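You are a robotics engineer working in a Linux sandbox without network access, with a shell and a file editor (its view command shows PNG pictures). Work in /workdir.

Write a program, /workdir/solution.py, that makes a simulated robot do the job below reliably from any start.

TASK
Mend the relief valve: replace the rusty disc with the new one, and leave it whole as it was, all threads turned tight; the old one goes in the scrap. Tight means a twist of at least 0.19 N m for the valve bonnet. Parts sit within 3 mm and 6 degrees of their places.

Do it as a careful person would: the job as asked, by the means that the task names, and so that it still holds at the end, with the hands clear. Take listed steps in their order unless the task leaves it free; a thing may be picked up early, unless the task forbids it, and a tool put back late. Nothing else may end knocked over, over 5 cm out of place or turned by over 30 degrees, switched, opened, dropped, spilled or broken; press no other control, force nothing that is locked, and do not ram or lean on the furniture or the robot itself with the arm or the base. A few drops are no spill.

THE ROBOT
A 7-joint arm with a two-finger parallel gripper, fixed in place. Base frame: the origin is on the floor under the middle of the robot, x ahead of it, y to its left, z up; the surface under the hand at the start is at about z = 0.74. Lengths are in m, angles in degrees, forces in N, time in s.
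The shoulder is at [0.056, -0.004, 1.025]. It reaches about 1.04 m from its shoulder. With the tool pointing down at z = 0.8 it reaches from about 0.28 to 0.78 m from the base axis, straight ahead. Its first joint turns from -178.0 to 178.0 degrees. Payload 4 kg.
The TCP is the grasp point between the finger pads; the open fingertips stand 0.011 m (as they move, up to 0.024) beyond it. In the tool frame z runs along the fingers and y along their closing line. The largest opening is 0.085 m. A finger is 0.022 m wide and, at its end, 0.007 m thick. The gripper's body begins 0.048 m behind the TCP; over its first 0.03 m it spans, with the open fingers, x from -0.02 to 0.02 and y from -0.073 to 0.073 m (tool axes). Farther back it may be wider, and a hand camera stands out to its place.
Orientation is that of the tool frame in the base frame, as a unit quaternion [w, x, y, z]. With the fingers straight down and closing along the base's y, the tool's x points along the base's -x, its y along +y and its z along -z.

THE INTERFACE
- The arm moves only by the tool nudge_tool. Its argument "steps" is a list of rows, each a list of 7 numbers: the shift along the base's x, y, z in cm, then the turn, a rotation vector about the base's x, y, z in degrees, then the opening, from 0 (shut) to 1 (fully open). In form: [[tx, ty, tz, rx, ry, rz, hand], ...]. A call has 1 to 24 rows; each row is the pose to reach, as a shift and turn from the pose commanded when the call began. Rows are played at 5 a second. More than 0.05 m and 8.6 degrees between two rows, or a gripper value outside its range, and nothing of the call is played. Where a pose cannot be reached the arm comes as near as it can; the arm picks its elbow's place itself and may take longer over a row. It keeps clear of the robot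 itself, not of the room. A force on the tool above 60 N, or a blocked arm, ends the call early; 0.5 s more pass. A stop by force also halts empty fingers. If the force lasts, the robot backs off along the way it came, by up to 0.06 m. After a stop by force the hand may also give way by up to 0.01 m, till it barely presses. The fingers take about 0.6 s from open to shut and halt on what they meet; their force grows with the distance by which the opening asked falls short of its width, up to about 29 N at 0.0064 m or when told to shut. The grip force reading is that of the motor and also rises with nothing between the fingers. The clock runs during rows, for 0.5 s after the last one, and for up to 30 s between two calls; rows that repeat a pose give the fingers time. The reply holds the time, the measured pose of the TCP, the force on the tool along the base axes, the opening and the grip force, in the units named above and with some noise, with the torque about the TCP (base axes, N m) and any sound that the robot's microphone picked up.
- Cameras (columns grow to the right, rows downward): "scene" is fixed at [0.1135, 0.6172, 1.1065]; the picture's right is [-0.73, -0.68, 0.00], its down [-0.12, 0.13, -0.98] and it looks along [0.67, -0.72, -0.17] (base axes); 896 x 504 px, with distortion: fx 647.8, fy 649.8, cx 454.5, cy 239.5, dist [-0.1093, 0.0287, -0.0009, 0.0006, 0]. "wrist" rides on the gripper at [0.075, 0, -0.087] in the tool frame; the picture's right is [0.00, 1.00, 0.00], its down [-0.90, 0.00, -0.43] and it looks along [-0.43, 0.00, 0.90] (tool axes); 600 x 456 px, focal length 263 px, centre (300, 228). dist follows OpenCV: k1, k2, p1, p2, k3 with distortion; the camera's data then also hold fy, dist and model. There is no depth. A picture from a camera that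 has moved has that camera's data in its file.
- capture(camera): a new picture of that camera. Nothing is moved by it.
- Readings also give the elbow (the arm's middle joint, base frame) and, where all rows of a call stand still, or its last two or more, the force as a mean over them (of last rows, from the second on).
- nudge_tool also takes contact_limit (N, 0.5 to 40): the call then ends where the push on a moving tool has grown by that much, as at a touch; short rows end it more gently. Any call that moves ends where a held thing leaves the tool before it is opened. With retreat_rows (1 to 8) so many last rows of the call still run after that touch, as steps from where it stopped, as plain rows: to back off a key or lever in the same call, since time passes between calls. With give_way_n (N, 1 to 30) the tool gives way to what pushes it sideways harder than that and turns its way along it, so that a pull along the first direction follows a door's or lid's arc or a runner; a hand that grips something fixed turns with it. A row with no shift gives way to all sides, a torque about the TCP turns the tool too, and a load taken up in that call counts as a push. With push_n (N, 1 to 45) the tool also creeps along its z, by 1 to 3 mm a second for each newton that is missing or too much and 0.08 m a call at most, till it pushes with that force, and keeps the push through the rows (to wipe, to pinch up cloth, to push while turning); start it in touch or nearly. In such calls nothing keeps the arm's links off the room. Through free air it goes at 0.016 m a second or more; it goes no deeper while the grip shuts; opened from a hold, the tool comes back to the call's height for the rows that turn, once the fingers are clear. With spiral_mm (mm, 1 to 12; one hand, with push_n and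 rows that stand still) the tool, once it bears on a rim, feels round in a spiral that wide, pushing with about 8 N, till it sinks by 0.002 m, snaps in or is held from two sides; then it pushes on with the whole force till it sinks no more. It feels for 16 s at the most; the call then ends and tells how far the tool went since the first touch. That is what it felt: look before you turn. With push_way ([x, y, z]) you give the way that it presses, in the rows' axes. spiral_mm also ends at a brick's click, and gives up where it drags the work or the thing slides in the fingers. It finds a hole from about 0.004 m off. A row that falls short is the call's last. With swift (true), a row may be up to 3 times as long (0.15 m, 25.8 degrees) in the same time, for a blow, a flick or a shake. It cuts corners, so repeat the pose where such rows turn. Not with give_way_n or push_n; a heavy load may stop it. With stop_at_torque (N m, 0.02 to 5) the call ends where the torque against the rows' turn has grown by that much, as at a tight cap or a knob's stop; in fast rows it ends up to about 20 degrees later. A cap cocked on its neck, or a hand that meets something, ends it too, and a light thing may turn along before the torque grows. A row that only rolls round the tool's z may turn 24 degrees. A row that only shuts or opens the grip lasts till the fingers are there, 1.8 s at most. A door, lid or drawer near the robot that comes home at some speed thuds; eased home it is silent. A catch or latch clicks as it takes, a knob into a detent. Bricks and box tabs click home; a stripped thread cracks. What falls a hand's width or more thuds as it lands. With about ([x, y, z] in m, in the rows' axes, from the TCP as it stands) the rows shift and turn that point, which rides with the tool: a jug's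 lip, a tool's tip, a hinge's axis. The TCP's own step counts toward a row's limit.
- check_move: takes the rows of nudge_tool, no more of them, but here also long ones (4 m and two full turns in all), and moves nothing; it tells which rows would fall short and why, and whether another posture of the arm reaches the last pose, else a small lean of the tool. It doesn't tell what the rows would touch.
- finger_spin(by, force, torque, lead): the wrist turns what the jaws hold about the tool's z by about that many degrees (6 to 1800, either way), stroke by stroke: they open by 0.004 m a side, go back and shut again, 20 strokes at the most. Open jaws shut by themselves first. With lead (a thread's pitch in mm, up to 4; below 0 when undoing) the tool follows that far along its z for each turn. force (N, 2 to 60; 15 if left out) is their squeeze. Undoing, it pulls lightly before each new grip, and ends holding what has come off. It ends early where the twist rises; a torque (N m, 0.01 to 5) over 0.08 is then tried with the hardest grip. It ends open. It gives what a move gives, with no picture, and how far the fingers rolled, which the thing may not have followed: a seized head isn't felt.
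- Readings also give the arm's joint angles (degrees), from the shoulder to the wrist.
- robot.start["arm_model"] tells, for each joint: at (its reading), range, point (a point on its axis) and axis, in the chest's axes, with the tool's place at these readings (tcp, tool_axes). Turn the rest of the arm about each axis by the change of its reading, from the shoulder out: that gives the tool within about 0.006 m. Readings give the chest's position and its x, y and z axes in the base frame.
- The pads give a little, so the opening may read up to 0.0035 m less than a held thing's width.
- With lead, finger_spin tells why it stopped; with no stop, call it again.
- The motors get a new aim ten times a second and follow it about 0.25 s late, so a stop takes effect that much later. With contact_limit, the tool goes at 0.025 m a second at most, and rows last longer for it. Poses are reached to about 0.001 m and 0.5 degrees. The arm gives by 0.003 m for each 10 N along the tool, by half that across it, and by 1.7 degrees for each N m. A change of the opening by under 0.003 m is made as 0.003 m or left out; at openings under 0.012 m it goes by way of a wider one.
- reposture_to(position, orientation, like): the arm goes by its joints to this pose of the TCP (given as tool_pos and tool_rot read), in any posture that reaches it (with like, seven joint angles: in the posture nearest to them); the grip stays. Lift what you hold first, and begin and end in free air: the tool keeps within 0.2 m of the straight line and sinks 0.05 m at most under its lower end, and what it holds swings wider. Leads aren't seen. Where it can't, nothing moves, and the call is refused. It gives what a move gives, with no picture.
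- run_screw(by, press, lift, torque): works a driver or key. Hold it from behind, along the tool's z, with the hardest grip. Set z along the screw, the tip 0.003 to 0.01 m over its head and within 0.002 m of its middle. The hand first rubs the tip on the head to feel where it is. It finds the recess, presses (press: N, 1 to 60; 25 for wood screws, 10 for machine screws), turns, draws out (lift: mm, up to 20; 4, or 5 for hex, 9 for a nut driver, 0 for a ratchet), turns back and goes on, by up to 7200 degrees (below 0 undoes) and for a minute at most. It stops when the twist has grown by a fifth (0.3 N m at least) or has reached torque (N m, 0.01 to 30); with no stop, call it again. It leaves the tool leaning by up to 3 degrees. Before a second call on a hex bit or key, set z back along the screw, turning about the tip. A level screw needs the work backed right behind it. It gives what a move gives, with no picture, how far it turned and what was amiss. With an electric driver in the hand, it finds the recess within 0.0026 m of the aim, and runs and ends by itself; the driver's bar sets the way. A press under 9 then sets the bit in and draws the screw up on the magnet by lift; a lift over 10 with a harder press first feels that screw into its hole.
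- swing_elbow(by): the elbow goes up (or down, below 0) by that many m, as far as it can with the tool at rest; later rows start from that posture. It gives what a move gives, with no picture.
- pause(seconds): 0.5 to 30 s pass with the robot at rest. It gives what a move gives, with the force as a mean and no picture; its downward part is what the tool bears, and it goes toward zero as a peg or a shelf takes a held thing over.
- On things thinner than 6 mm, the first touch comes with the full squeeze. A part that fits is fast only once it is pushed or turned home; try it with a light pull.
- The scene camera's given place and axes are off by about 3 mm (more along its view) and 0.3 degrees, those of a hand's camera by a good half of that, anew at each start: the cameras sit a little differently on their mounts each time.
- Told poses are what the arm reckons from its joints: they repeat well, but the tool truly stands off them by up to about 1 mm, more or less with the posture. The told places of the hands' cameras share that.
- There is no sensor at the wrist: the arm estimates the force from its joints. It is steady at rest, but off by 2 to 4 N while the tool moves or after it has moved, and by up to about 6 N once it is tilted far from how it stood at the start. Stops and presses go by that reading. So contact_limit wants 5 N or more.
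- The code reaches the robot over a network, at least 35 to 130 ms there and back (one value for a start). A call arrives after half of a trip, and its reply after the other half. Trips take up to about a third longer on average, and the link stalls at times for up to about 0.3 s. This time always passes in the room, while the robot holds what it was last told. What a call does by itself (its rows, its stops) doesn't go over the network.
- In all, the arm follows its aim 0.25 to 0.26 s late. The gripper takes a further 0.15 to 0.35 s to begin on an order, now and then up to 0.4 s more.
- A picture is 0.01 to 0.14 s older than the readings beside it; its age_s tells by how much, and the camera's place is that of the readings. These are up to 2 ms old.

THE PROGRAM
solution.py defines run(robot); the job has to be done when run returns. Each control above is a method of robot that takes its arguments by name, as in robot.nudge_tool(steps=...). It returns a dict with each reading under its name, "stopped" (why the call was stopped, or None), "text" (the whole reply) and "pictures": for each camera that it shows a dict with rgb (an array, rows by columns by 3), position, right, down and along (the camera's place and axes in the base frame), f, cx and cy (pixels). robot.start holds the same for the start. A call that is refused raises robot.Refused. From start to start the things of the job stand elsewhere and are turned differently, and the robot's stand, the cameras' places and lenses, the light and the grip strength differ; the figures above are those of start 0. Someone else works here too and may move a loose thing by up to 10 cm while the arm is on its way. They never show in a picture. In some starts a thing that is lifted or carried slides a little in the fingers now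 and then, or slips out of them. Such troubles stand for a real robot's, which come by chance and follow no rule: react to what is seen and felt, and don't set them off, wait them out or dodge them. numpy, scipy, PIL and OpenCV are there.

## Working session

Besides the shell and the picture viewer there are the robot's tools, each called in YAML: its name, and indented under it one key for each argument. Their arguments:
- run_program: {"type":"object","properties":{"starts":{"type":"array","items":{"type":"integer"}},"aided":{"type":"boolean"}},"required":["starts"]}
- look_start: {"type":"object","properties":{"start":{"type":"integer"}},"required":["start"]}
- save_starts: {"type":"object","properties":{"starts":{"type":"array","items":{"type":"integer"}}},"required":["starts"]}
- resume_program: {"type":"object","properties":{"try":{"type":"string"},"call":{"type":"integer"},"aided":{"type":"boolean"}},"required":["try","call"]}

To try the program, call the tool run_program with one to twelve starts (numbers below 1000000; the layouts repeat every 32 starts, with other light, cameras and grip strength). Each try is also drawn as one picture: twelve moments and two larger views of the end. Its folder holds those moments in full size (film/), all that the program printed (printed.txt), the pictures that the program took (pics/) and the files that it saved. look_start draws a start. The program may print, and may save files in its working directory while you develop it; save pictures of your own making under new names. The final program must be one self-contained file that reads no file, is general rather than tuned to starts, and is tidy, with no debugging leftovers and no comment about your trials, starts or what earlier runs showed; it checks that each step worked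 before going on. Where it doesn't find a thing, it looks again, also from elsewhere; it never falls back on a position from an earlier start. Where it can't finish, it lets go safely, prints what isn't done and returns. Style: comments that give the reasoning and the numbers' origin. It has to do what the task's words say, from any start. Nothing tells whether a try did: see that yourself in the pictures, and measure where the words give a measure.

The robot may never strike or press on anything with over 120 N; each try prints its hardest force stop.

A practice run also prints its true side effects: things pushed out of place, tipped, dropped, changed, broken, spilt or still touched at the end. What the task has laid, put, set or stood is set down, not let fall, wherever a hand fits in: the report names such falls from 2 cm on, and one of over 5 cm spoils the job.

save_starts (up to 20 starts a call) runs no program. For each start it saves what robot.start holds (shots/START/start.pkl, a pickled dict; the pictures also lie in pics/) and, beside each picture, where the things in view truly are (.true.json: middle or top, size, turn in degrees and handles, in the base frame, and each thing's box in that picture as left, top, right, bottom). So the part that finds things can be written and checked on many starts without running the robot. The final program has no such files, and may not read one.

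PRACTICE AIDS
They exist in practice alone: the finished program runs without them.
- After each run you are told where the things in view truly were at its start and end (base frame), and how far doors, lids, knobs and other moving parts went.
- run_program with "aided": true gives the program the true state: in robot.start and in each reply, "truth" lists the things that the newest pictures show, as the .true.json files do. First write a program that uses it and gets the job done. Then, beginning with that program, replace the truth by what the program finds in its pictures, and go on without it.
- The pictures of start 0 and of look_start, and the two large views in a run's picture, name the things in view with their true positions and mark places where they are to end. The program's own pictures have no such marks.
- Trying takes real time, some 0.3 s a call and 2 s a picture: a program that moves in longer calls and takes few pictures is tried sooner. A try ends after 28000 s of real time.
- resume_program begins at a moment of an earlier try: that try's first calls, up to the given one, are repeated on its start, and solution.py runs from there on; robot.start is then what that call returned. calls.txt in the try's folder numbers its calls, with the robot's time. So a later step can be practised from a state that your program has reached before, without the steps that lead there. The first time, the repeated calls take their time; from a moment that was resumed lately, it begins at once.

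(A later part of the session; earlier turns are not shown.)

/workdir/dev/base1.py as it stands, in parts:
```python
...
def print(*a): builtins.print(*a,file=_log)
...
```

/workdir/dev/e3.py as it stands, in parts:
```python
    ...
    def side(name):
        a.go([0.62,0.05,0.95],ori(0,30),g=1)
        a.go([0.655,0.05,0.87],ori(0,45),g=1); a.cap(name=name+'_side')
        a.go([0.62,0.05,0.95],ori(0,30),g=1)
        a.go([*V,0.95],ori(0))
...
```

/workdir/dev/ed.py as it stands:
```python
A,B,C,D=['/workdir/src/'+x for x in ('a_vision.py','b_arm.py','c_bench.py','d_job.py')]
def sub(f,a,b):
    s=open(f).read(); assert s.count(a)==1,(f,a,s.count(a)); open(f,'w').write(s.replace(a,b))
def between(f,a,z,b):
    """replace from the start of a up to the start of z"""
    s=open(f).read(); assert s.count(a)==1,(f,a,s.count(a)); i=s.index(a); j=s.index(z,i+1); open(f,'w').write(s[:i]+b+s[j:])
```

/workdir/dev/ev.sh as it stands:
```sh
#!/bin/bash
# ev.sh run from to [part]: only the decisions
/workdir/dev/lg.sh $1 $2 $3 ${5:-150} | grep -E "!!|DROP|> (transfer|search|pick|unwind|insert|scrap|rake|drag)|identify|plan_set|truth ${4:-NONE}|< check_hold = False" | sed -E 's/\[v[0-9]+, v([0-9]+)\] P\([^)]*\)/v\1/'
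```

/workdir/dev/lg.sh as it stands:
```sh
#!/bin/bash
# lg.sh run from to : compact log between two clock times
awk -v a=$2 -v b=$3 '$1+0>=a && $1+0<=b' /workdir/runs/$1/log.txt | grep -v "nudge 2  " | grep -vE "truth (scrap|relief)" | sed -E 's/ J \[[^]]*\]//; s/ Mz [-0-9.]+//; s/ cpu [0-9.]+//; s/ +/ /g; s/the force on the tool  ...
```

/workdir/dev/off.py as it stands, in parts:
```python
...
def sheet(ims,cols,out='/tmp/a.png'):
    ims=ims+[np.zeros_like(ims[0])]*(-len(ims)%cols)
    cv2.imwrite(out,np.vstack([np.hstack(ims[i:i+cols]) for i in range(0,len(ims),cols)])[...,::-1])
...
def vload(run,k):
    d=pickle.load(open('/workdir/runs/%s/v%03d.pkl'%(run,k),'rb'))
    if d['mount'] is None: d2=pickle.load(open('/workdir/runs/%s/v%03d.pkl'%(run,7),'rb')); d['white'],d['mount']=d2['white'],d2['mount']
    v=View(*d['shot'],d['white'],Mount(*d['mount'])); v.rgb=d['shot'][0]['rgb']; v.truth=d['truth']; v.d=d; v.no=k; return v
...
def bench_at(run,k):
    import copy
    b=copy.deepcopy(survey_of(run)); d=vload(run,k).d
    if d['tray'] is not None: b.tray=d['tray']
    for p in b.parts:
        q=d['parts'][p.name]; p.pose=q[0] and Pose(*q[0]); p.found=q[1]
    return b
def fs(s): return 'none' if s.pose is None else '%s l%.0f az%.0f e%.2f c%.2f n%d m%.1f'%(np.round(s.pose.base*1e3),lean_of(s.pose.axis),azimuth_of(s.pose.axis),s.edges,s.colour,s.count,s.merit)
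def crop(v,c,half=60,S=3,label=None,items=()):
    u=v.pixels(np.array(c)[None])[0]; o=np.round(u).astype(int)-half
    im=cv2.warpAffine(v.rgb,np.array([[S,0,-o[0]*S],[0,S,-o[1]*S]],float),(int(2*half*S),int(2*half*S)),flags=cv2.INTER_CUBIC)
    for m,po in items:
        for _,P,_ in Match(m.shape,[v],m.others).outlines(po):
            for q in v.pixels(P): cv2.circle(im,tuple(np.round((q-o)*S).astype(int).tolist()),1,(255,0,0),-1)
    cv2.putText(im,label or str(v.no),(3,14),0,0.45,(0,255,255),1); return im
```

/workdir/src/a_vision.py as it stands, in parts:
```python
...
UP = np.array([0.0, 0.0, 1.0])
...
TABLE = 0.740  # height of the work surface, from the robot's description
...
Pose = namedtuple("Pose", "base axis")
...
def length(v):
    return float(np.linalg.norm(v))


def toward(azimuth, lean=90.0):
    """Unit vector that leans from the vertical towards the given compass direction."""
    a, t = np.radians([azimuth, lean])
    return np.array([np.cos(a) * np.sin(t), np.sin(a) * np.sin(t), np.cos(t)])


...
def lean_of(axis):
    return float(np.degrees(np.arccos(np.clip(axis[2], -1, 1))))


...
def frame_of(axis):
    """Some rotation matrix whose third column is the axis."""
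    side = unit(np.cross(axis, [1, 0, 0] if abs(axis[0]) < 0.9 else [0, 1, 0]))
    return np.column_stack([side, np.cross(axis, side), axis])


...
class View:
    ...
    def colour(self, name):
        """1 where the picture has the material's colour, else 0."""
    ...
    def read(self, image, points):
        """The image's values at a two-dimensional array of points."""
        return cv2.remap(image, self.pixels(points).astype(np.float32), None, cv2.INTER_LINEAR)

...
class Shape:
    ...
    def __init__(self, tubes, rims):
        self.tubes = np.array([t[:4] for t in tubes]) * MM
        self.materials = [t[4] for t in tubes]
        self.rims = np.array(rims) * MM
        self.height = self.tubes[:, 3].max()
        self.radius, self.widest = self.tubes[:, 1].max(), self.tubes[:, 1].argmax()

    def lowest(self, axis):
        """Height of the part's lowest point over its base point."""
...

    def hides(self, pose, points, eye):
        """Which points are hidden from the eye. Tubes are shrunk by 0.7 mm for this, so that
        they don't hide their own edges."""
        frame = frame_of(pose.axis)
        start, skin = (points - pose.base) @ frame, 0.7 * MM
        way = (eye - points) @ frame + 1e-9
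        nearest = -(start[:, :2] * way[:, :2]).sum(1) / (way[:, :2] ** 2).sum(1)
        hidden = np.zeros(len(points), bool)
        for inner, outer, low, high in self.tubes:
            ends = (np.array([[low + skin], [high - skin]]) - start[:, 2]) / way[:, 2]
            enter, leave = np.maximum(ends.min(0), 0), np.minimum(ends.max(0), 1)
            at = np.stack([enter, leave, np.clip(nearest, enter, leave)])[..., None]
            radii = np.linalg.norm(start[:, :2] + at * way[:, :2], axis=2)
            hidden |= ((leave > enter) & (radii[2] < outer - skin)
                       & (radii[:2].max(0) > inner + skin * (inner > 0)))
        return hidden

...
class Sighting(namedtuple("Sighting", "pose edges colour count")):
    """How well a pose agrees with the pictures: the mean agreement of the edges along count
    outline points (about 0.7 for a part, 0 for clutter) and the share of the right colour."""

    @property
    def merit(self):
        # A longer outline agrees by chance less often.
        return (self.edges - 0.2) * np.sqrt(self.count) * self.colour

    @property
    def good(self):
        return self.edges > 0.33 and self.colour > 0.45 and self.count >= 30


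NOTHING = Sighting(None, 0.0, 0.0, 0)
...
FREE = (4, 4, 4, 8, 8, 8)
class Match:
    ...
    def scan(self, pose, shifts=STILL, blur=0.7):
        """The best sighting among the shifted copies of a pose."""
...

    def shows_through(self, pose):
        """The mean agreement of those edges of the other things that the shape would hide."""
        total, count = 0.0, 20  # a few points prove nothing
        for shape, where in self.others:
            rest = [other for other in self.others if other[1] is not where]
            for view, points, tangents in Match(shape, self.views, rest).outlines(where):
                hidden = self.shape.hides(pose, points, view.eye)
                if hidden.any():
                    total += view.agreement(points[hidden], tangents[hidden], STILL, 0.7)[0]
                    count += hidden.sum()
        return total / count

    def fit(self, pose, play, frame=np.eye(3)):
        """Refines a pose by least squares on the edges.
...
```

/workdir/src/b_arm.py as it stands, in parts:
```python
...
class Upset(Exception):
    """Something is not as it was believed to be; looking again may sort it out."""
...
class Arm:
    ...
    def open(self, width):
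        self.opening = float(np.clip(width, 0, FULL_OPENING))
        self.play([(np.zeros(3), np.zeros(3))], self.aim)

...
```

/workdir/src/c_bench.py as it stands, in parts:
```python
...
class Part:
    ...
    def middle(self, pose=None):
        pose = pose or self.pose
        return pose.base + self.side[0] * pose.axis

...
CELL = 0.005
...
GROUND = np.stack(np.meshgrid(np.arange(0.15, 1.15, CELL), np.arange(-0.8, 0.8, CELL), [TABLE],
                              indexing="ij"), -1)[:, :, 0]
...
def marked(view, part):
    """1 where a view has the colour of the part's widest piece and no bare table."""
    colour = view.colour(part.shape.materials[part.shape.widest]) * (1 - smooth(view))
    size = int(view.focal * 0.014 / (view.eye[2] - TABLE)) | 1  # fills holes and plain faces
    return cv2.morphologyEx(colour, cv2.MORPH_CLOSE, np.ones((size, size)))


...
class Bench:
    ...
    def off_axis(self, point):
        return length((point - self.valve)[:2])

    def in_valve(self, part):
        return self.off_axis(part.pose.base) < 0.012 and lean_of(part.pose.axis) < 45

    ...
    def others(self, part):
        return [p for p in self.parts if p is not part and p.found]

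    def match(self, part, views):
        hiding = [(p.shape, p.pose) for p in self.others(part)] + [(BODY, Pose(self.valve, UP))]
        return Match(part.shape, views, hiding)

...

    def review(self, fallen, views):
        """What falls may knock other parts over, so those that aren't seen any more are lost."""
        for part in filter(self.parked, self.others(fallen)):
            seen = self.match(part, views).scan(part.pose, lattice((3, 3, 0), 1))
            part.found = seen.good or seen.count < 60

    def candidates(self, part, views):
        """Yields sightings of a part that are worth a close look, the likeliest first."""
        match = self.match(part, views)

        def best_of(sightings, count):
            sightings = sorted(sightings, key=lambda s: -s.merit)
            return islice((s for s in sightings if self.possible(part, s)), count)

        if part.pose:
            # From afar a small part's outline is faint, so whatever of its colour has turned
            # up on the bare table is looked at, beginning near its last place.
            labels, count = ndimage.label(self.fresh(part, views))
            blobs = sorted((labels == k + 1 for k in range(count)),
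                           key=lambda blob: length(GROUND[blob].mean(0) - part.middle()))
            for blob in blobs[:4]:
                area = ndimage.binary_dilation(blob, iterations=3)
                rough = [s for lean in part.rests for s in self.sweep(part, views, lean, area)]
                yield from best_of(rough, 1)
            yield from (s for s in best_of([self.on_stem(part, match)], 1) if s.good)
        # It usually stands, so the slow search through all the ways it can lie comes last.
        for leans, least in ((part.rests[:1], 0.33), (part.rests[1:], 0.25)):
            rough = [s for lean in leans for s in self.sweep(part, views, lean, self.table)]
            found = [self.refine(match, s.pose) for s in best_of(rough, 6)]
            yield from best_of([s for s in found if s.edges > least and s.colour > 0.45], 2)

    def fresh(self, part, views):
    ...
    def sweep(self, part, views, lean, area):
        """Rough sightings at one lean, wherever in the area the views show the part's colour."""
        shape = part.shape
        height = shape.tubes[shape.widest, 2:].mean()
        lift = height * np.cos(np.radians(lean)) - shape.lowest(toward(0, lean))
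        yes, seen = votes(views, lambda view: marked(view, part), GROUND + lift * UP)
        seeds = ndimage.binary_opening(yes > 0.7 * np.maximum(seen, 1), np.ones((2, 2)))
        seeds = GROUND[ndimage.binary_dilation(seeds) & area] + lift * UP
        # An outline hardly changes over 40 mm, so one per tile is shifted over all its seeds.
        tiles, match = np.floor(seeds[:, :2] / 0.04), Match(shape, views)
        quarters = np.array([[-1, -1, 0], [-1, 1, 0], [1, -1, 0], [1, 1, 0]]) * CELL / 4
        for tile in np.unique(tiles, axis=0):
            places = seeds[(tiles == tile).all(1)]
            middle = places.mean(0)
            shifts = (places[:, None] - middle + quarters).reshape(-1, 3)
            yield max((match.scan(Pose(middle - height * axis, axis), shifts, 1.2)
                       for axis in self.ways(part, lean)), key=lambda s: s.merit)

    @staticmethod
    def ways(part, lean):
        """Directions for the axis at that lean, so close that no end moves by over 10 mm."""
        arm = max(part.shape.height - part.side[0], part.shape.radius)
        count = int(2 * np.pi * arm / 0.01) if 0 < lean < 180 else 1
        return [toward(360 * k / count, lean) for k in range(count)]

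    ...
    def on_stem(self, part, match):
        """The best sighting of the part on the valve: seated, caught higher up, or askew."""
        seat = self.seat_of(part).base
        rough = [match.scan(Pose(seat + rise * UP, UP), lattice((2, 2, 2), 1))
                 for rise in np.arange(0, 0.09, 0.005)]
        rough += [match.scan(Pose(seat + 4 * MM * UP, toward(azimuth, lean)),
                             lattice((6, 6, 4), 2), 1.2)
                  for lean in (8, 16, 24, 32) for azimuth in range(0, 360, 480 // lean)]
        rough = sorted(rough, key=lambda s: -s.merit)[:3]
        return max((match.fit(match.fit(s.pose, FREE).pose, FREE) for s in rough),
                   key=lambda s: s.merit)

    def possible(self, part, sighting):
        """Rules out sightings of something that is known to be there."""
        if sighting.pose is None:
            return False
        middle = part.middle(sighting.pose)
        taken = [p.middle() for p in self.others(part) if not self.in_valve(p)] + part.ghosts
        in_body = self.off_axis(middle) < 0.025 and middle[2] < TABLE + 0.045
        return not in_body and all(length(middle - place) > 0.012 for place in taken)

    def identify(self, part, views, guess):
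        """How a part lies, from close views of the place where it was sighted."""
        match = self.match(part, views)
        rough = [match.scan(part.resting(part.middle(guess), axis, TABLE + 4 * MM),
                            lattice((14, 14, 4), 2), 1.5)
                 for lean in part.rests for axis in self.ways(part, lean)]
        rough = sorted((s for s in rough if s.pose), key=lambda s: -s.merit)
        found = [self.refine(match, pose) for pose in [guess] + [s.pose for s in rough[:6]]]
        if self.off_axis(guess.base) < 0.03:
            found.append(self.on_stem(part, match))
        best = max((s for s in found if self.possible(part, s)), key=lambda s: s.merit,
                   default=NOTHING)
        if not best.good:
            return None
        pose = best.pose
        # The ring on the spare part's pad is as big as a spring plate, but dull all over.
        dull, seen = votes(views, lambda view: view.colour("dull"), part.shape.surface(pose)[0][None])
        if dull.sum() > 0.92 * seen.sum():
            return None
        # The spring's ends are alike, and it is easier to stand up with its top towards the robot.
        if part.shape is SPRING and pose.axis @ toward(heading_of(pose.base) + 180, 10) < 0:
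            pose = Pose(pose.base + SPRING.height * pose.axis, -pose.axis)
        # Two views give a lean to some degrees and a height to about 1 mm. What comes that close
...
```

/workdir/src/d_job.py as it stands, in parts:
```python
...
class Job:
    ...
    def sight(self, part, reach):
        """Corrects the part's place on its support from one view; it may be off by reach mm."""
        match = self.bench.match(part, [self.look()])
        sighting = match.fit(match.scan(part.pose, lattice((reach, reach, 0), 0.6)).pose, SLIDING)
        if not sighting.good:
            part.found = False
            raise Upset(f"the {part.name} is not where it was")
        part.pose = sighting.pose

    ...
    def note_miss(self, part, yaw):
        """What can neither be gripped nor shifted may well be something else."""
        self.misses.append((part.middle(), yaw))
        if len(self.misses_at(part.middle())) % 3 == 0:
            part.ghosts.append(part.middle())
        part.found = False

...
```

```bash
cd /workdir && cp -r src /tmp/src_v3 && cat > /tmp/e.py <<'E'
exec(open('/workdir/dev/ed.py').read())
sub(A,'''        self.radius, self.widest = self.tubes[:, 1].max(), self.tubes[:, 1].argmax()
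''','''        self.radius, self.widest = self.tubes[:, 1].max(), self.tubes[:, 1].argmax()
        self.material = self.materials[self.widest]
''')
sub(C,'view.colour(part.shape.materials[part.shape.widest])','view.colour(part.shape.material)')
sub(A,'''    @property
    def good(self):
        return self.edges > 0.33 and self.colour > 0.45 and self.count >= 30
''','''    def passes(self, least):
        return self.edges > least and self.colour > 0.45 and self.count >= 30

    @property
    def good(self):
        return self.passes(0.33)
''')
sub(C,'''    def review(self, fallen, views):
''','''    def proves(self, part, sighting):
        """Steel is in places as grey as the table. Where the table was bare nothing else has
        edges, so a fainter outline will do for it there."""
        if sighting.good or part.shape.material != "steel" or not sighting.passes(0.25):
            return sighting.good
        cell = (sighting.pose.base - GROUND[0, 0])[:2, None] / CELL
        return ndimage.map_coordinates(self.room, cell, order=0)[0] > 2 * CELL

    def review(self, fallen, views):
''')
sub(C,'''            part.found = seen.good or seen.count < 60
''','''            part.found = self.proves(part, seen) or seen.count < 60
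''')
sub(C,'''            yield from best_of([s for s in found if s.edges > least and s.colour > 0.45], 2)
''','''            yield from best_of([s for s in found if s.passes(least)], 2)
''')
sub(C,'''                       for axis in self.ways(part, lean)), key=lambda s: s.merit)

    @staticmethod
    def ways(part, lean):
        """Directions for the axis at that lean, so close that no end moves by over 10 mm."""
        arm = max(part.shape.height - part.side[0], part.shape.radius)
        count = int(2 * np.pi * arm / 0.01) if 0 < lean < 180 else 1
''','''                       for axis in self.ways(part, lean, 0.01)), key=lambda s: s.merit)

    @staticmethod
    def ways(part, lean, step):
        """Directions for the axis at that lean, so close that no end moves by over step."""
        arm = max(part.shape.height - part.side[0], part.shape.radius)
        count = int(2 * np.pi * arm / step) if 0 < lean < 180 else 1
''')
sub(C,'''                 for lean in part.rests for axis in self.ways(part, lean)]
''','''                 for lean in part.rests for axis in self.ways(part, lean, 0.004)]
''')
sub(C,'''        rough = sorted(rough, key=lambda s: -s.merit)[:3]
        return max((match.fit(match.fit(s.pose, FREE).pose, FREE) for s in rough),
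                   key=lambda s: s.merit)
''','''        rough = sorted(rough, key=lambda s: -s.merit)[:3]
        return max((match.fit(match.fit(s.pose, FREE).pose, FREE) for s in rough),
                   key=lambda s: s.merit)
''')
sub(C,'''            yield from (s for s in best_of([self.on_stem(part, match)], 1) if s.good)
''','''            yield from (s for s in best_of([self.on_stem(part, match)], 1)
                        if s.good and match.solid(s.pose))
''')
sub(C,'''        best = max((s for s in found if self.possible(part, s)), key=lambda s: s.merit,
                   default=NOTHING)
        if not best.good:
            return None
''','''        best = max((s for s in found if self.possible(part, s) and match.solid(s.pose)),
                   key=lambda s: s.merit, default=NOTHING)
        if not self.proves(part, best):
            return None
''')
sub(A,'''    def shows_through(self, pose):
        """The mean agreement of those edges of the other things that the shape would hide."""
''','''    def solid(self, pose):
        """False if edges of the other things are seen where the shape would hide them. Such
        edges agree by 0.15 at most when they are hidden, and by 0.4 or more when they aren't."""
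''')
sub(A,'''        return total / count

    def fit''','''        return total / count < 0.3

    def fit''')
sub(D,'''        if not sighting.good:
            part.found = False
            raise Upset(f"the {part.name} is not where it was")
''','''        if not self.bench.proves(part, sighting):
            self.note_miss(part, self.arm.aim.yaw)
            raise Upset(f"the {part.name} is not where it was")
''')
E
python3 /tmp/e.py && cat > /tmp/t13.py <<'E'
exec(open('/workdir/dev/off.py').read())
TNM={'spring':'valve spring','upper spring plate':'spring plate','lower spring plate':'spring plate','bonnet':'valve bonnet'}
for run in sys.argv[2:]:
    txt=open('runs/%s/log.txt'%run).read(); n=0
    for m in re.finditer(r'< identify (.*?) \[v(\d+), v(\d+)\] P\(\[([^\]]*)\] lean ([\d.]+) az ([-\d]+)\) = (.*) cpu',txt):
        name,k1,k2=m.group(1),int(m.group(2)),int(m.group(3)); g=np.array(list(map(float,m.group(4).split())))
        if k1<10: continue
        n+=1
        if n>int(sys.argv[1]): break
        b=bench_at(run,k1); vs=[vload(run,k) for k in (k1,k2)]; p=[p for p in b.parts if p.name==name][0]
        t0=time.process_time(); po=b.identify(p,vs,Pose(g,toward(float(m.group(6)),float(m.group(5))))); dt=time.process_time()-t0
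        T=[t for v in vs for t in v.truth if t['name']==TNM.get(name,name)]
        T=[t for t in T if not any(length(o.pose.base+o.shape.height/2*o.pose.axis-t['centre'])<0.006 for o in b.others(p))]
        c=(po.base+p.shape.height/2*po.axis) if po else g
        t=min(T,key=lambda t:length(c-t['centre'])) if T else None
        print(run,name[:12],k1,'was',m.group(7)[:4],'now', po and 'lean %.0f'%lean_of(po.axis), t and 'err %.1f tilt %s'%(1e3*length(c-t['centre']),t['tilt']),'%.1fs'%dt,flush=True)
E
nproc; (for r in 016_start22 016_start25 016_start17 016_start23 016_start24 016_start26 015_start18 015_start22; do python3 /tmp/t13.py 9 $r > /tmp/o_$r.txt 2>&1 & done; wait; cat /tmp/o_01[56]*.txt)
```

```text
2
015_start18 spring 28 was P([0 now lean 0 err 1.1 tilt 0 1.4s
015_start18 spring 73 was P([  now lean 90 err 5.3 tilt 90 1.1s
015_start18 spring 79 was P([0 now lean 90 err 1.5 tilt 90 1.1s
015_start18 spring 86 was P([  now lean 90 err 1.7 tilt 90 1.2s
015_start18 spring 92 was P([0 now lean 90 err 1.3 tilt 90 1.2s
015_start18 spring 102 was P([0 now lean 0 None 1.2s
015_start22 lower spring 32 was P([0 now lean 0 None 1.4s
015_start22 lower spring 39 was P([0 now lean 0 None 1.5s
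015_start22 upper spring 95 was P([  now lean 0 err 0.1 tilt 180 1.1s
015_start22 upper spring 102 was None now None err 271.9 tilt 0 1.1s
015_start22 upper spring 104 was None now None None 1.1s
015_start22 upper spring 108 was None now None err 271.5 tilt 0 1.0s
015_start22 upper spring 110 was None now None err 248.9 tilt 0 1.3s
015_start22 upper spring 114 was P([  now lean 180 err 2.3 tilt 0 1.2s
015_start22 upper spring 125 was None now None err 314.4 tilt 90 1.0s
016_start17 spring 26 was P([0 now lean 0 None 1.4s
016_start17 bonnet 89 was P([0 now lean 0 err 1.6 tilt 0 5.4s
016_start22 spindle guid 39 was P([0 now None None 2.9s
016_start22 spindle guid 44 was P([0 now None None 2.8s
016_start22 spindle guid 49 was P([0 now None None 2.6s
016_start22 spindle guid 55 was P([0 now None None 2.6s
016_start22 spindle guid 61 was P([0 now None None 2.4s
016_start22 spindle guid 67 was P([0 now None None 2.6s
016_start22 spindle guid 72 was P([0 now None None 2.6s
016_start22 spindle guid 78 was P([0 now None None 2.6s
016_start22 spindle guid 83 was P([0 now None None 2.6s
016_start23 bonnet 15 was P([0 now lean 0 err 0.6 tilt 0 5.9s
016_start23 rusty disc 50 was P([  now lean 0 err 0.6 tilt 0 3.1s
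016_start23 rusty disc 58 was P([  now lean 0 err 0.9 tilt 0 3.3s
016_start23 new disc 73 was P([0 now lean 0 err 1.0 tilt 0 3.6s
016_start23 new disc 80 was P([0 now lean 96 err 0.4 tilt 97 3.6s
016_start23 new disc 88 was None now None err 241.1 tilt 97 2.2s
016_start23 new disc 90 was P([0 now lean 96 None 3.7s
016_start23 new disc 98 was None now None err 180.7 tilt 97 2.4s
016_start23 new disc 102 was None now None err 259.4 tilt 97 3.2s
016_start24 new disc 54 was P([0 now lean 0 None 3.4s
016_start24 spindle guid 64 was P([0 now lean 0 None 3.4s
016_start24 spindle guid 71 was P([0 now lean 0 None 3.3s
016_start24 spring 92 was P([0 now lean 0 None 1.1s
016_start24 bonnet 110 was P([0 now lean 0 err 1.0 tilt 0 5.1s
016_start24 bonnet 117 was P([0 now lean 0 err 0.9 tilt 0 5.1s
016_start24 bonnet 126 was P([0 now lean 0 err 0.7 tilt 0 5.1s
016_start25 lower spring 33 was P([0 now lean 180 err 0.8 tilt 180 1.2s
016_start25 spring 37 was P([0 now lean 0 err 0.6 tilt 0 1.3s
016_start25 lower spring 46 was None now lean 90 err 0.5 tilt 90 1.1s
016_start25 lower spring 48 was None now None err 173.5 tilt 90 1.3s
016_start25 lower spring 50 was None now None None 1.0s
016_start25 lower spring 52 was None now None err 376.3 tilt 90 1.1s
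016_start25 lower spring 54 was None now None None 1.1s
016_start25 lower spring 56 was None now None err 226.5 tilt 90 1.3s
016_start25 lower spring 60 was None now lean 90 err 0.4 tilt 90 1.0s
016_start26 rusty disc 48 was None now None None 3.1s
016_start26 rusty disc 50 was None now None None 3.1s
016_start26 rusty disc 52 was P([  now lean 0 err 1.1 tilt 0 3.2s
016_start26 rusty disc 60 was P([  now lean 0 err 0.8 tilt 0 3.2s
016_start26 new disc 102 was P([0 now lean 97 err 4.2 tilt 97 3.5s
016_start26 new disc 113 was P([0 now lean 97 err 0.8 tilt 97 3.5s
016_start26 new disc 121 was P([0 now lean 97 err 0.6 tilt 97 3.4s
016_start26 new disc 130 was P([0 now lean 97 err 0.6 tilt 97 3.5s
016_start26 new disc 138 was P([0 now lean 97 err 0.8 tilt 97 3.5s
```

```bash
cd /workdir && dev/ev.sh 016_start26 560 1000 | cut -c1-150; echo; dev/ev.sh 016_start23 480 900 | cut -c1-150
```

```text
 610.0 !! Upset insert the new disc does not go in
 612.2 < plan_set_aside = H([0.6401 0.0604 0.8108] 6 -0.3)
 617.6 < check_hold = False
 621.3 < plan_set_aside = H([0.6401 0.0602 0.8134] 6 -1.3)
 632.6 > transfer new disc valve
 632.6 > pick new disc G(yaw 6 tilt 0 pinch [0. 0. 6.2] spare 22)
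 648.2 > insert
 652.0 DROP new disc [0.6573 0.1229 0.9017]
 652.0 !! Upset travel DROP new disc
 652.0 > recover DROP new disc
 655.5 > search new disc
 673.5 < identify new disc v103 = P([0.6743 0.1069 0.7516] lean 96.5 az 1)
 673.5 > transfer new disc table
 673.5 > pick new disc G(yaw 1 tilt -6 pinch [ 0. 0. 14.6] spare 12)
 695.4 < plan_set_aside = H([0.638 0.0597 0.7725] 96 -5.8)
 702.7 < check_hold = False
 707.2 < plan_set_aside = H([0.6389 0.0433 0.8021] 95 29.9)
 719.0 !! Upset set_down the part met nothing where it should bear
 721.8 DROP new disc [0.6392 0.0437 0.8315]
 721.8 !! Upset lift_clear DROP new disc
 721.8 > recover DROP new disc
 725.5 > search new disc
 744.1 < identify new disc v114 = P([0.6357 0.0727 0.7554] lean 96.5 az 95)
 744.1 > transfer new disc table
 744.1 > pick new disc G(yaw 95 tilt 0 pinch [ 0. 0. 13.5] spare 22)
 766.2 < plan_set_aside = H([0.64 0.0603 0.7659] 96 -0.3)
 769.9 DROP new disc [0.6402 0.0606 0.8108]
 769.9 !! Upset travel DROP new disc
 769.9 > recover DROP new disc
 773.6 > search new disc
 793.5 < identify new disc v122 = P([0.6288 0.0735 0.7554] lean 96.5 az 98)
 793.5 > transfer new disc table
 793.5 > pick new disc G(yaw 98 tilt 0 pinch [ 0. 0. 13.5] spare 22)
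 815.7 < plan_set_aside = H([0.64 0.06 0.7657] 96 0.2)
 824.2 DROP new disc [0.64 0.0602 0.7795]
 824.2 !! Upset set_down DROP new disc
 824.2 > recover DROP new disc
 827.9 > search new disc
 850.4 < identify new disc v131 = P([0.6502 0.0324 0.7554] lean 96.5 az 102)
 850.4 > transfer new disc table
 850.4 > pick new disc G(yaw -78 tilt 42 pinch [-3.5 0. 16.5] spare 22)
 873.1 < plan_set_aside = H([0.6302 0.0485 0.7766] -129 -54.3)
 879.4 DROP new disc [0.633 0.0542 0.8294]
 879.4 !! Upset travel DROP new disc
 879.4 > recover DROP new disc
 883.2 > search new disc
 903.4 < identify new disc v139 = P([0.6367 0.0359 0.7554] lean 96.5 az 64)
 903.4 > transfer new disc table
 903.4 > pick new disc G(yaw 64 tilt 0 pinch [ 0. 0. 13.5] spare 22)
 925.7 < plan_set_aside = H([0.6401 0.0597 0.7646] 96 0.0)
 937.4 > search new disc
 956.4 < identify new disc v148 = P([0.6406 0.0306 0.7554] lean 96.5 az 94)
 956.4 > transfer new disc table
 956.4 > pick new disc G(yaw -86 tilt 42 pinch [-3.5 0. 16.5] spare 22)
 979.3 < plan_set_aside = H([0.6305 0.0485 0.7766] -129 -54.5)
 994.7 > transfer new disc valve
 996.3 > pick new disc G(yaw 6 tilt 0 pinch [0. 0. 6.2] spare 22)

 491.4 > insert
 494.1 DROP new disc [0.5954 0.0842 0.8563]
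 494.1 !! Upset travel DROP new disc
 494.1 > recover DROP new disc
 497.8 > search new disc
 513.4 < identify new disc v81 = P([0.6318 0.0911 0.752 ] lean 96.5 az -11)
 513.4 > transfer new disc table
 513.4 > pick new disc G(yaw -11 tilt 9 pinch [ 0. 0. 15.1] spare 22)
 534.1 < check_hold = False
 538.4 DROP new disc [0.6575 0.0885 0.8744]
 538.4 !! Upset lift_clear DROP new disc
 538.4 > recover DROP new disc
 542.1 > search new disc
 560.5 < identify new disc v89 = None
 578.9 < identify new disc v91 = P([0.6953 0.0106 0.7506] lean 96.5 az 33)
 578.9 > transfer new disc table
 578.9 > pick new disc G(yaw 33 tilt 0 pinch [ 0. 0. 13.5] spare 22)
 601.2 < plan_set_aside = H([0.5219 0.0403 0.7691] 5 0.1)
 606.5 DROP new disc [0.5491 0.0378 0.8127]
 606.5 !! Upset travel DROP new disc
 606.5 > recover DROP new disc
 610.4 > search new disc
 627.8 < identify new disc v99 = None
 651.3 < identify new disc v103 = None
 665.6 < identify new disc v105 = None
 676.4 < identify new disc v107 = None
 701.9 < identify new disc v111 = P([0.5717 0.044 0.7522] lean 96.5 az 7)
 701.9 > transfer new disc table
 701.9 > pick new disc G(yaw 7 tilt 0 pinch [ 0. 0. 13.5] spare 22)
 721.9 < plan_set_aside = H([0.5202 0.0402 0.7675] 5 0.2)
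 733.8 > search new disc
 751.2 < identify new disc v120 = P([0.6309 0.232 0.7444] lean 0.0 az -58)
 751.2 > transfer new disc table
 751.2 > rake new disc
 751.2 !! OutOfReach rake the new disc is out of reach
 757.2 > unwind
 759.5 > search new disc
 775.2 < identify new disc v124 = P([0.4943 0.0387 0.7554] lean 96.5 az 1)
 775.2 > transfer new disc table
 775.2 > pick new disc G(yaw 1 tilt -36 pinch [ 3. 0. 16.7] spare 22)
 795.5 < plan_set_aside = H([0.5095 0.0275 0.7766] 50 60.7)
 812.4 > transfer new disc valve
 817.4 > pick new disc G(yaw 5 tilt 0 pinch [0. 0. 6.2] spare 22)
 836.2 > insert
 855.7 > transfer spindle guide valve
 857.3 > pick spindle guide G(yaw 30 tilt 5 pinch [ 0. 0. 21.1] spare 22)
 873.7 > insert
```

```bash
cd /workdir && dev/lg.sh 016_start23 730 776 200 | grep -v "^ *[0-9.]* *\. " | head -50; cat > /tmp/t12.py <<'E'
exec(open('/workdir/dev/off.py').read())
run='016_start23'
vs=[vload(run,k) for k in (117,118,119,120)]; b=bench_at(run,119); p=b.new
for q in b.parts: print(q.name,q.found,q.pose and q.pose.base)
print(b.tray,b.valve)
M=b.match(p,vs[2:]); po=Pose(np.array([0.6309,0.232,0.7444]),UP); print(fs(M.scan(po)), M.solid(po))
print([ (t['name'],t.get('centre')) for t in vs[3].truth])
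sheet([v.rgb for v in vs[:2]]+[cv2.resize(crop(v,po.base+0.04*UP,100,3,items=[(M,po)]),(600,456)) for v in vs[2:]],2)
E
python3 /tmp/t12.py
```

```text
 733.8 < let_go = new disc
 733.8 < set_down = new disc
 733.8 > search new disc
 736.8 > look_at [0.52 0.0405 0.74 ] 0.2700 0.0700
 736.8 > travel H([ 0.4565 -0.0353 1.0008] 5 15.0)
 739.2 truth new disc [0.545, 0.043, 0.75] 97
 739.2 view 117 [ 0.4568 -0.0352 1.0009] w 0.0852
 739.2 > travel H([0.4442 0.1041 1.0008] 5 15.0)
 741.9 view 118 [0.4442 0.1041 1.001 ] w 0.0852
 741.9 < look_at = [v117, v118]
 741.9 candidate S(P([0.6309 0.2322 0.7436] lean 1.8 az -26) e0.52 c0.58 n49 m1.3)
 741.9 > look_at [0.6317 0.2318 0.7736] 0.1100 0.0500
 741.9 > travel H([0.6505 0.1854 0.8836] 22 0.0)
 746.9 view 119 [0.6504 0.1849 0.8837] w 0.0852
 746.9 > travel H([0.6129 0.2781 0.8836] 22 0.0)
 751.2 view 120 [0.6131 0.2777 0.8832] w 0.0848
 751.2 < look_at = [v119, v120]
 751.2 fit [v119, v120] S(P([0.6309 0.232 0.7444] lean 0.0 az -58) e0.25 c0.57 n72 m0.2) moved [-0.8 -0.4 -0. ]
 751.2 < identify new disc [v119, v120] P([0.6309 0.2322 0.7436] lean 1.8 az -26) = P([0.6309 0.232 0.7444] lean 0.0 az -58)
 751.2 > transfer new disc table
 751.2 > rake new disc
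 751.2 !! OutOfReach rake the new disc is out of reach
 751.2 > recover the new disc is out of reach
 757.2 > unwind
 759.5 > search new disc
 761.0 > look_at [0.6309 0.232 0.74 ] 0.2700 0.0700
 761.0 > travel H([0.5926 0.1409 1.0008] 22 15.0)
 763.6 view 121 [0.5922 0.1406 1.0007] w 0.0852
 763.6 > travel H([0.5398 0.2706 1.0008] 22 15.0)
 766.3 view 122 [0.5399 0.2703 1.0011] w 0.0852
 766.3 < look_at = [v121, v122]
 766.3 candidate S(P([0.4958 0.038 0.7554] lean 96.5 az 8) e0.44 c0.82 n111 m2.1)
 766.3 > look_at [0.5254 0.0421 0.752 ] 0.1100 0.0500
 766.3 > travel H([ 0.5299 -0.0077 0.862 ] 5 0.0)
 771.2 view 123 [ 0.5297 -0.0084 0.8624] w 0.0852
 771.2 > travel H([0.5208 0.0919 0.862 ] 5 0.0)
 775.2 view 124 [0.5206 0.0913 0.8621] w 0.0852
 775.2 < look_at = [v123, v124]
 775.2 fit [v123, v124] S(P([0.4943 0.0387 0.7554] lean 96.5 az 1) e0.47 c0.86 n291 m3.9) moved [ 0.4 -0.1 -0. ]
 775.2 < identify new disc [v123, v124] P([0.4958 0.038 0.7554] lean 96.5 az 8) = P([0.4943 0.0387 0.7554] lean 96.5 az 1)
 775.2 > transfer new disc table
 775.2 < can_visit H([0.5315 0.0392 0.7673] 1 -36.0) = True
 775.2 > pick new disc G(yaw 1 tilt -36 pinch [ 3. 0. 16.7] spare 22)
 775.2 > approach new disc G(yaw 1 tilt -36 pinch [ 3. 0. 16.7] spare 22)
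rusty disc True [ 0.74 -0.16  0.74]
new disc False [0.49 0.04 0.76]
spindle guide True [0.49 0.25 0.74]
lower spring plate True [0.5  0.17 0.74]
spring True [ 0.62 -0.05  0.74]
upper spring plate True [ 0.69 -0.01  0.74]
bonnet True [0.62 0.24 0.74]
(array([ 0.74, -0.16,  0.74]), 85) [0.73 0.15 0.74]
[631. 232. 744.] l0 az0 e0.25 c0.57 n72 m0.2 True
[('new disc', [0.545, 0.043, 0.75]), ('spindle guide', [0.49, 0.25, 0.753]), ('spring plate', [0.5, 0.17, 0.747]), ('valve spring', [0.621, -0.05, 0.759]), ('spring plate', [0.688, -0.011, 0.747]), ('valve bonnet', [0.62, 0.244, 0.8]), ('relief valve leaflet', [1.026, 0.28, 0.873])]
```

View /tmp/a.png

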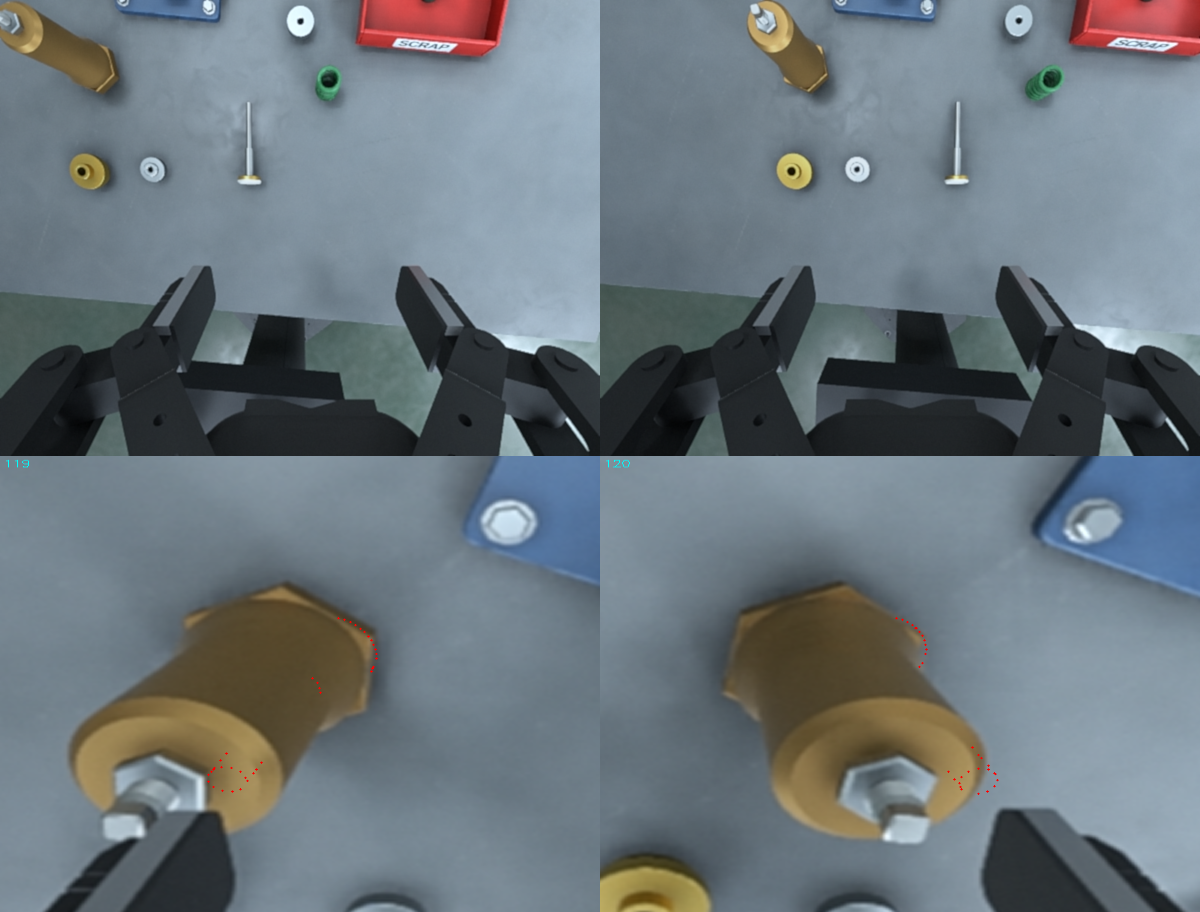

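```bash
cd /workdir && cat > /tmp/e.py <<'E'
exec(open('/workdir/dev/ed.py').read())
sub(A,'''    def hides(self, pose, points, eye):
''','''    def contains(self, pose, point):
        x, y, z = (point - pose.base) @ frame_of(pose.axis)
        return any(np.hypot(x, y) < outer and low < z < high for _, outer, low, high in self.tubes)

    def hides(self, pose, points, eye):
''')
between(C,'''        middle = part.middle(sighting.pose)
        taken =''','''
    def identify''','''        middle = part.middle(sighting.pose)
        loose = [other for other in self.others(part) if not self.in_valve(other)]
        taken = [other.middle() for other in loose] + part.ghosts
        return not (self.off_axis(middle) < 0.025 and middle[2] < TABLE + 0.045
                    or any(other.shape.contains(other.pose, middle) for other in loose)
                    or any(length(middle - place) < 0.012 for place in taken))
''')
E
python3 /tmp/e.py; dev/lg.sh 016_start26 585 632 200 | grep -v "^ *[0-9.]* *\. nudge [0-9]*  " | head -70
```

```text
 585.1 . nudge 1 [0.6789, 0.2008, 0.8624] F [2.3, -1.1, -1.3] w 0.0067
 587.0 . nudge 8 G [0.6793, 0.2008, 0.8601] F [0.7, -1.4, -0.2] w 0.0067 stopped in row 7: TOUCH
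 588.7 . nudge 6 G [0.6798, 0.2008, 0.8599] F [0.8, -1.1, 0.8] w 0.0067 stopped in row 6: TOUCH
 589.5 . nudge 1 [0.6783, 0.2004, 0.8626] F [0.4, -1.0, -1.7] w 0.0067
 590.2 . nudge 1 [0.6784, 0.2004, 0.8626] F [0.0, -1.1, -1.6] w 0.0067
 592.1 . nudge 8 G [0.6787, 0.2003, 0.86] F [0.2, 0.4, 1.4] w 0.0067 stopped in row 7: TOUCH
 593.8 . nudge 6 G [0.6787, 0.2002, 0.86] F [1.3, 0.4, 1.4] w 0.0067 stopped in row 6: TOUCH
 594.5 . nudge 1 [0.6775, 0.2, 0.8627] F [1.6, -0.8, -1.2] w 0.0067
 595.3 . nudge 1 [0.6782, 0.1995, 0.8633] F [0.3, 0.2, -1.0] w 0.0067
 597.3 . nudge 8 G [0.6792, 0.1992, 0.8598] F [0.1, 0.3, -0.4] w 0.0067 stopped in row 7: TOUCH
 599.0 . nudge 6 G [0.6794, 0.1993, 0.8597] F [2.0, 1.3, 0.3] w 0.0067 stopped in row 6: TOUCH
 599.8 . nudge 1 [0.6789, 0.199, 0.8628] F [0.9, -0.5, -1.8] w 0.0067
 600.7 . nudge 1 [0.6792, 0.199, 0.8632] F [-0.4, -0.2, -2.1] w 0.0067
 602.5 . nudge 8 G [0.6801, 0.1995, 0.8594] F [-0.1, -0.8, 0.4] w 0.0067 stopped in row 6: TOUCH
 604.2 . nudge 6 G [0.68, 0.1998, 0.8593] F [0.5, -0.2, 0.5] w 0.0067 stopped in row 6: TOUCH
 604.9 . nudge 1 [0.679, 0.1988, 0.8625] F [1.1, 0.1, -2.2] w 0.0067
 605.7 . nudge 1 [0.6802, 0.1991, 0.8615] F [-0.7, -0.2, -2.5] w 0.0067
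 607.6 . nudge 7 G [0.6809, 0.1999, 0.8594] F [-0.3, -0.4, -0.1] w 0.0067 stopped in row 7: TOUCH
 609.3 . nudge 5 G [0.6804, 0.1997, 0.8594] F [0.1, 0.0, -0.2] w 0.0067 stopped in row 5: TOUCH
 610.0 . nudge 1 [0.6805, 0.1993, 0.8624] F [-0.2, -0.4, -2.4] w 0.0067
 610.0 !! Upset insert the new disc does not go in
 610.0 > recover the new disc does not go in
 610.0 > set_aside
 610.0 > lift_clear
 611.2 . nudge 3 [0.6804, 0.1989, 0.8887] F [0.1, -0.5, -2.6] w 0.0067
 611.2 > check_hold
 612.2 truth new disc [0.68, 0.199, 0.864] 0
 612.2 view 92 [0.6803 0.199 0.8883] w 0.0067
 612.2 fit [v92] S(P([0.6805 0.199 0.8175] lean 0.3 az 25) e0.50 c0.81 n102 m2.4) moved [ 0.4 0.5 -0. ]
 612.2 < check_hold = True
 612.2 < can_visit H([0.6401 0.0604 0.8108] 6 -0.3) = True
 612.2 < plan_set_aside = H([0.6401 0.0604 0.8108] 6 -0.3)
 612.2 > travel H([0.6401 0.0604 0.8508] 6 -0.3)
 613.3 . nudge 1 [0.6804, 0.1992, 0.9018] F [0.3, 0.0, -2.2] w 0.0067
 615.9 . nudge 10 [0.6394, 0.0611, 0.8554] F [0.4, 0.0, -1.4] w 0.0067
 616.6 . nudge 1 [0.6407, 0.0599, 0.851] F [-0.5, 0.0, -0.2] w 0.0067
 616.6 > check_hold
 617.6 truth new disc [0.64, 0.06, 0.826] 0
 617.6 view 93 [0.6404 0.0598 0.8504] w 0.0067
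 617.6 fit [v93] S(P([0.6413 0.0599 0.7796] lean 0.4 az 1) e0.67 c0.86 n107 m4.2) moved [ 1.4 0.5 -0. ]
 617.6 < check_hold = False
 617.6 > lift_clear
 620.2 . nudge 1 [0.6405, 0.0598, 0.8505] F [-0.5, 0.0, 0.0] w 0.0067
 620.2 > check_hold
 621.3 view 94 [0.6405 0.0597 0.8505] w 0.0067
 621.3 fit [v94] S(P([0.6411 0.0597 0.7771] lean 0.6 az -171) e0.80 c0.84 n108 m5.3) moved [-0. 0.1 -0. ]
 621.3 < check_hold = True
 621.3 < can_visit H([0.6401 0.0602 0.8134] 6 -1.3) = True
 621.3 < plan_set_aside = H([0.6401 0.0602 0.8134] 6 -1.3)
 621.3 > travel H([0.6401 0.0602 0.8534] 6 -1.3)
 622.2 . nudge 1 [0.6401, 0.0597, 0.8584] F [-0.1, 0.1, -2.4] w 0.0067
 623.0 . nudge 1 [0.6405, 0.0596, 0.858] F [0.0, -0.2, -1.9] w 0.0067
 623.7 . nudge 1 [0.6405, 0.0597, 0.8529] F [0.2, 0.0, -0.5] w 0.0067
 623.7 > check_hold
 624.8 truth new disc [0.64, 0.06, 0.829] 1
 624.8 view 95 [0.6407 0.0597 0.8534] w 0.0067
 624.8 fit [v95] S(P([0.6404 0.0598 0.78 ] lean 0.2 az -63) e0.82 c0.84 n107 m5.4) moved [-0. 0. -0.]
 624.8 < check_hold = True
 624.8 > set_down H([0.6401 0.0602 0.8134] 6 -1.3) 0.7400
 627.0 . nudge 8 G [0.6399, 0.0597, 0.8176] F [-0.1, -0.3, -1.6] w 0.0067
 628.8 . nudge 21 G [0.6405, 0.0598, 0.8156] F [-0.6, -0.7, -0.1] w 0.0067 stopped in row 6: TOUCH
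 630.5 . nudge 19 G [0.6408, 0.0599, 0.8156] F [-0.6, -0.7, 0.3] w 0.0067 stopped in row 5: TOUCH
 631.6 . nudge 1 [0.6408, 0.0599, 0.8155] F [-0.3, -0.7, 0.1] w 0.0292
 631.6 < let_go = new disc
```

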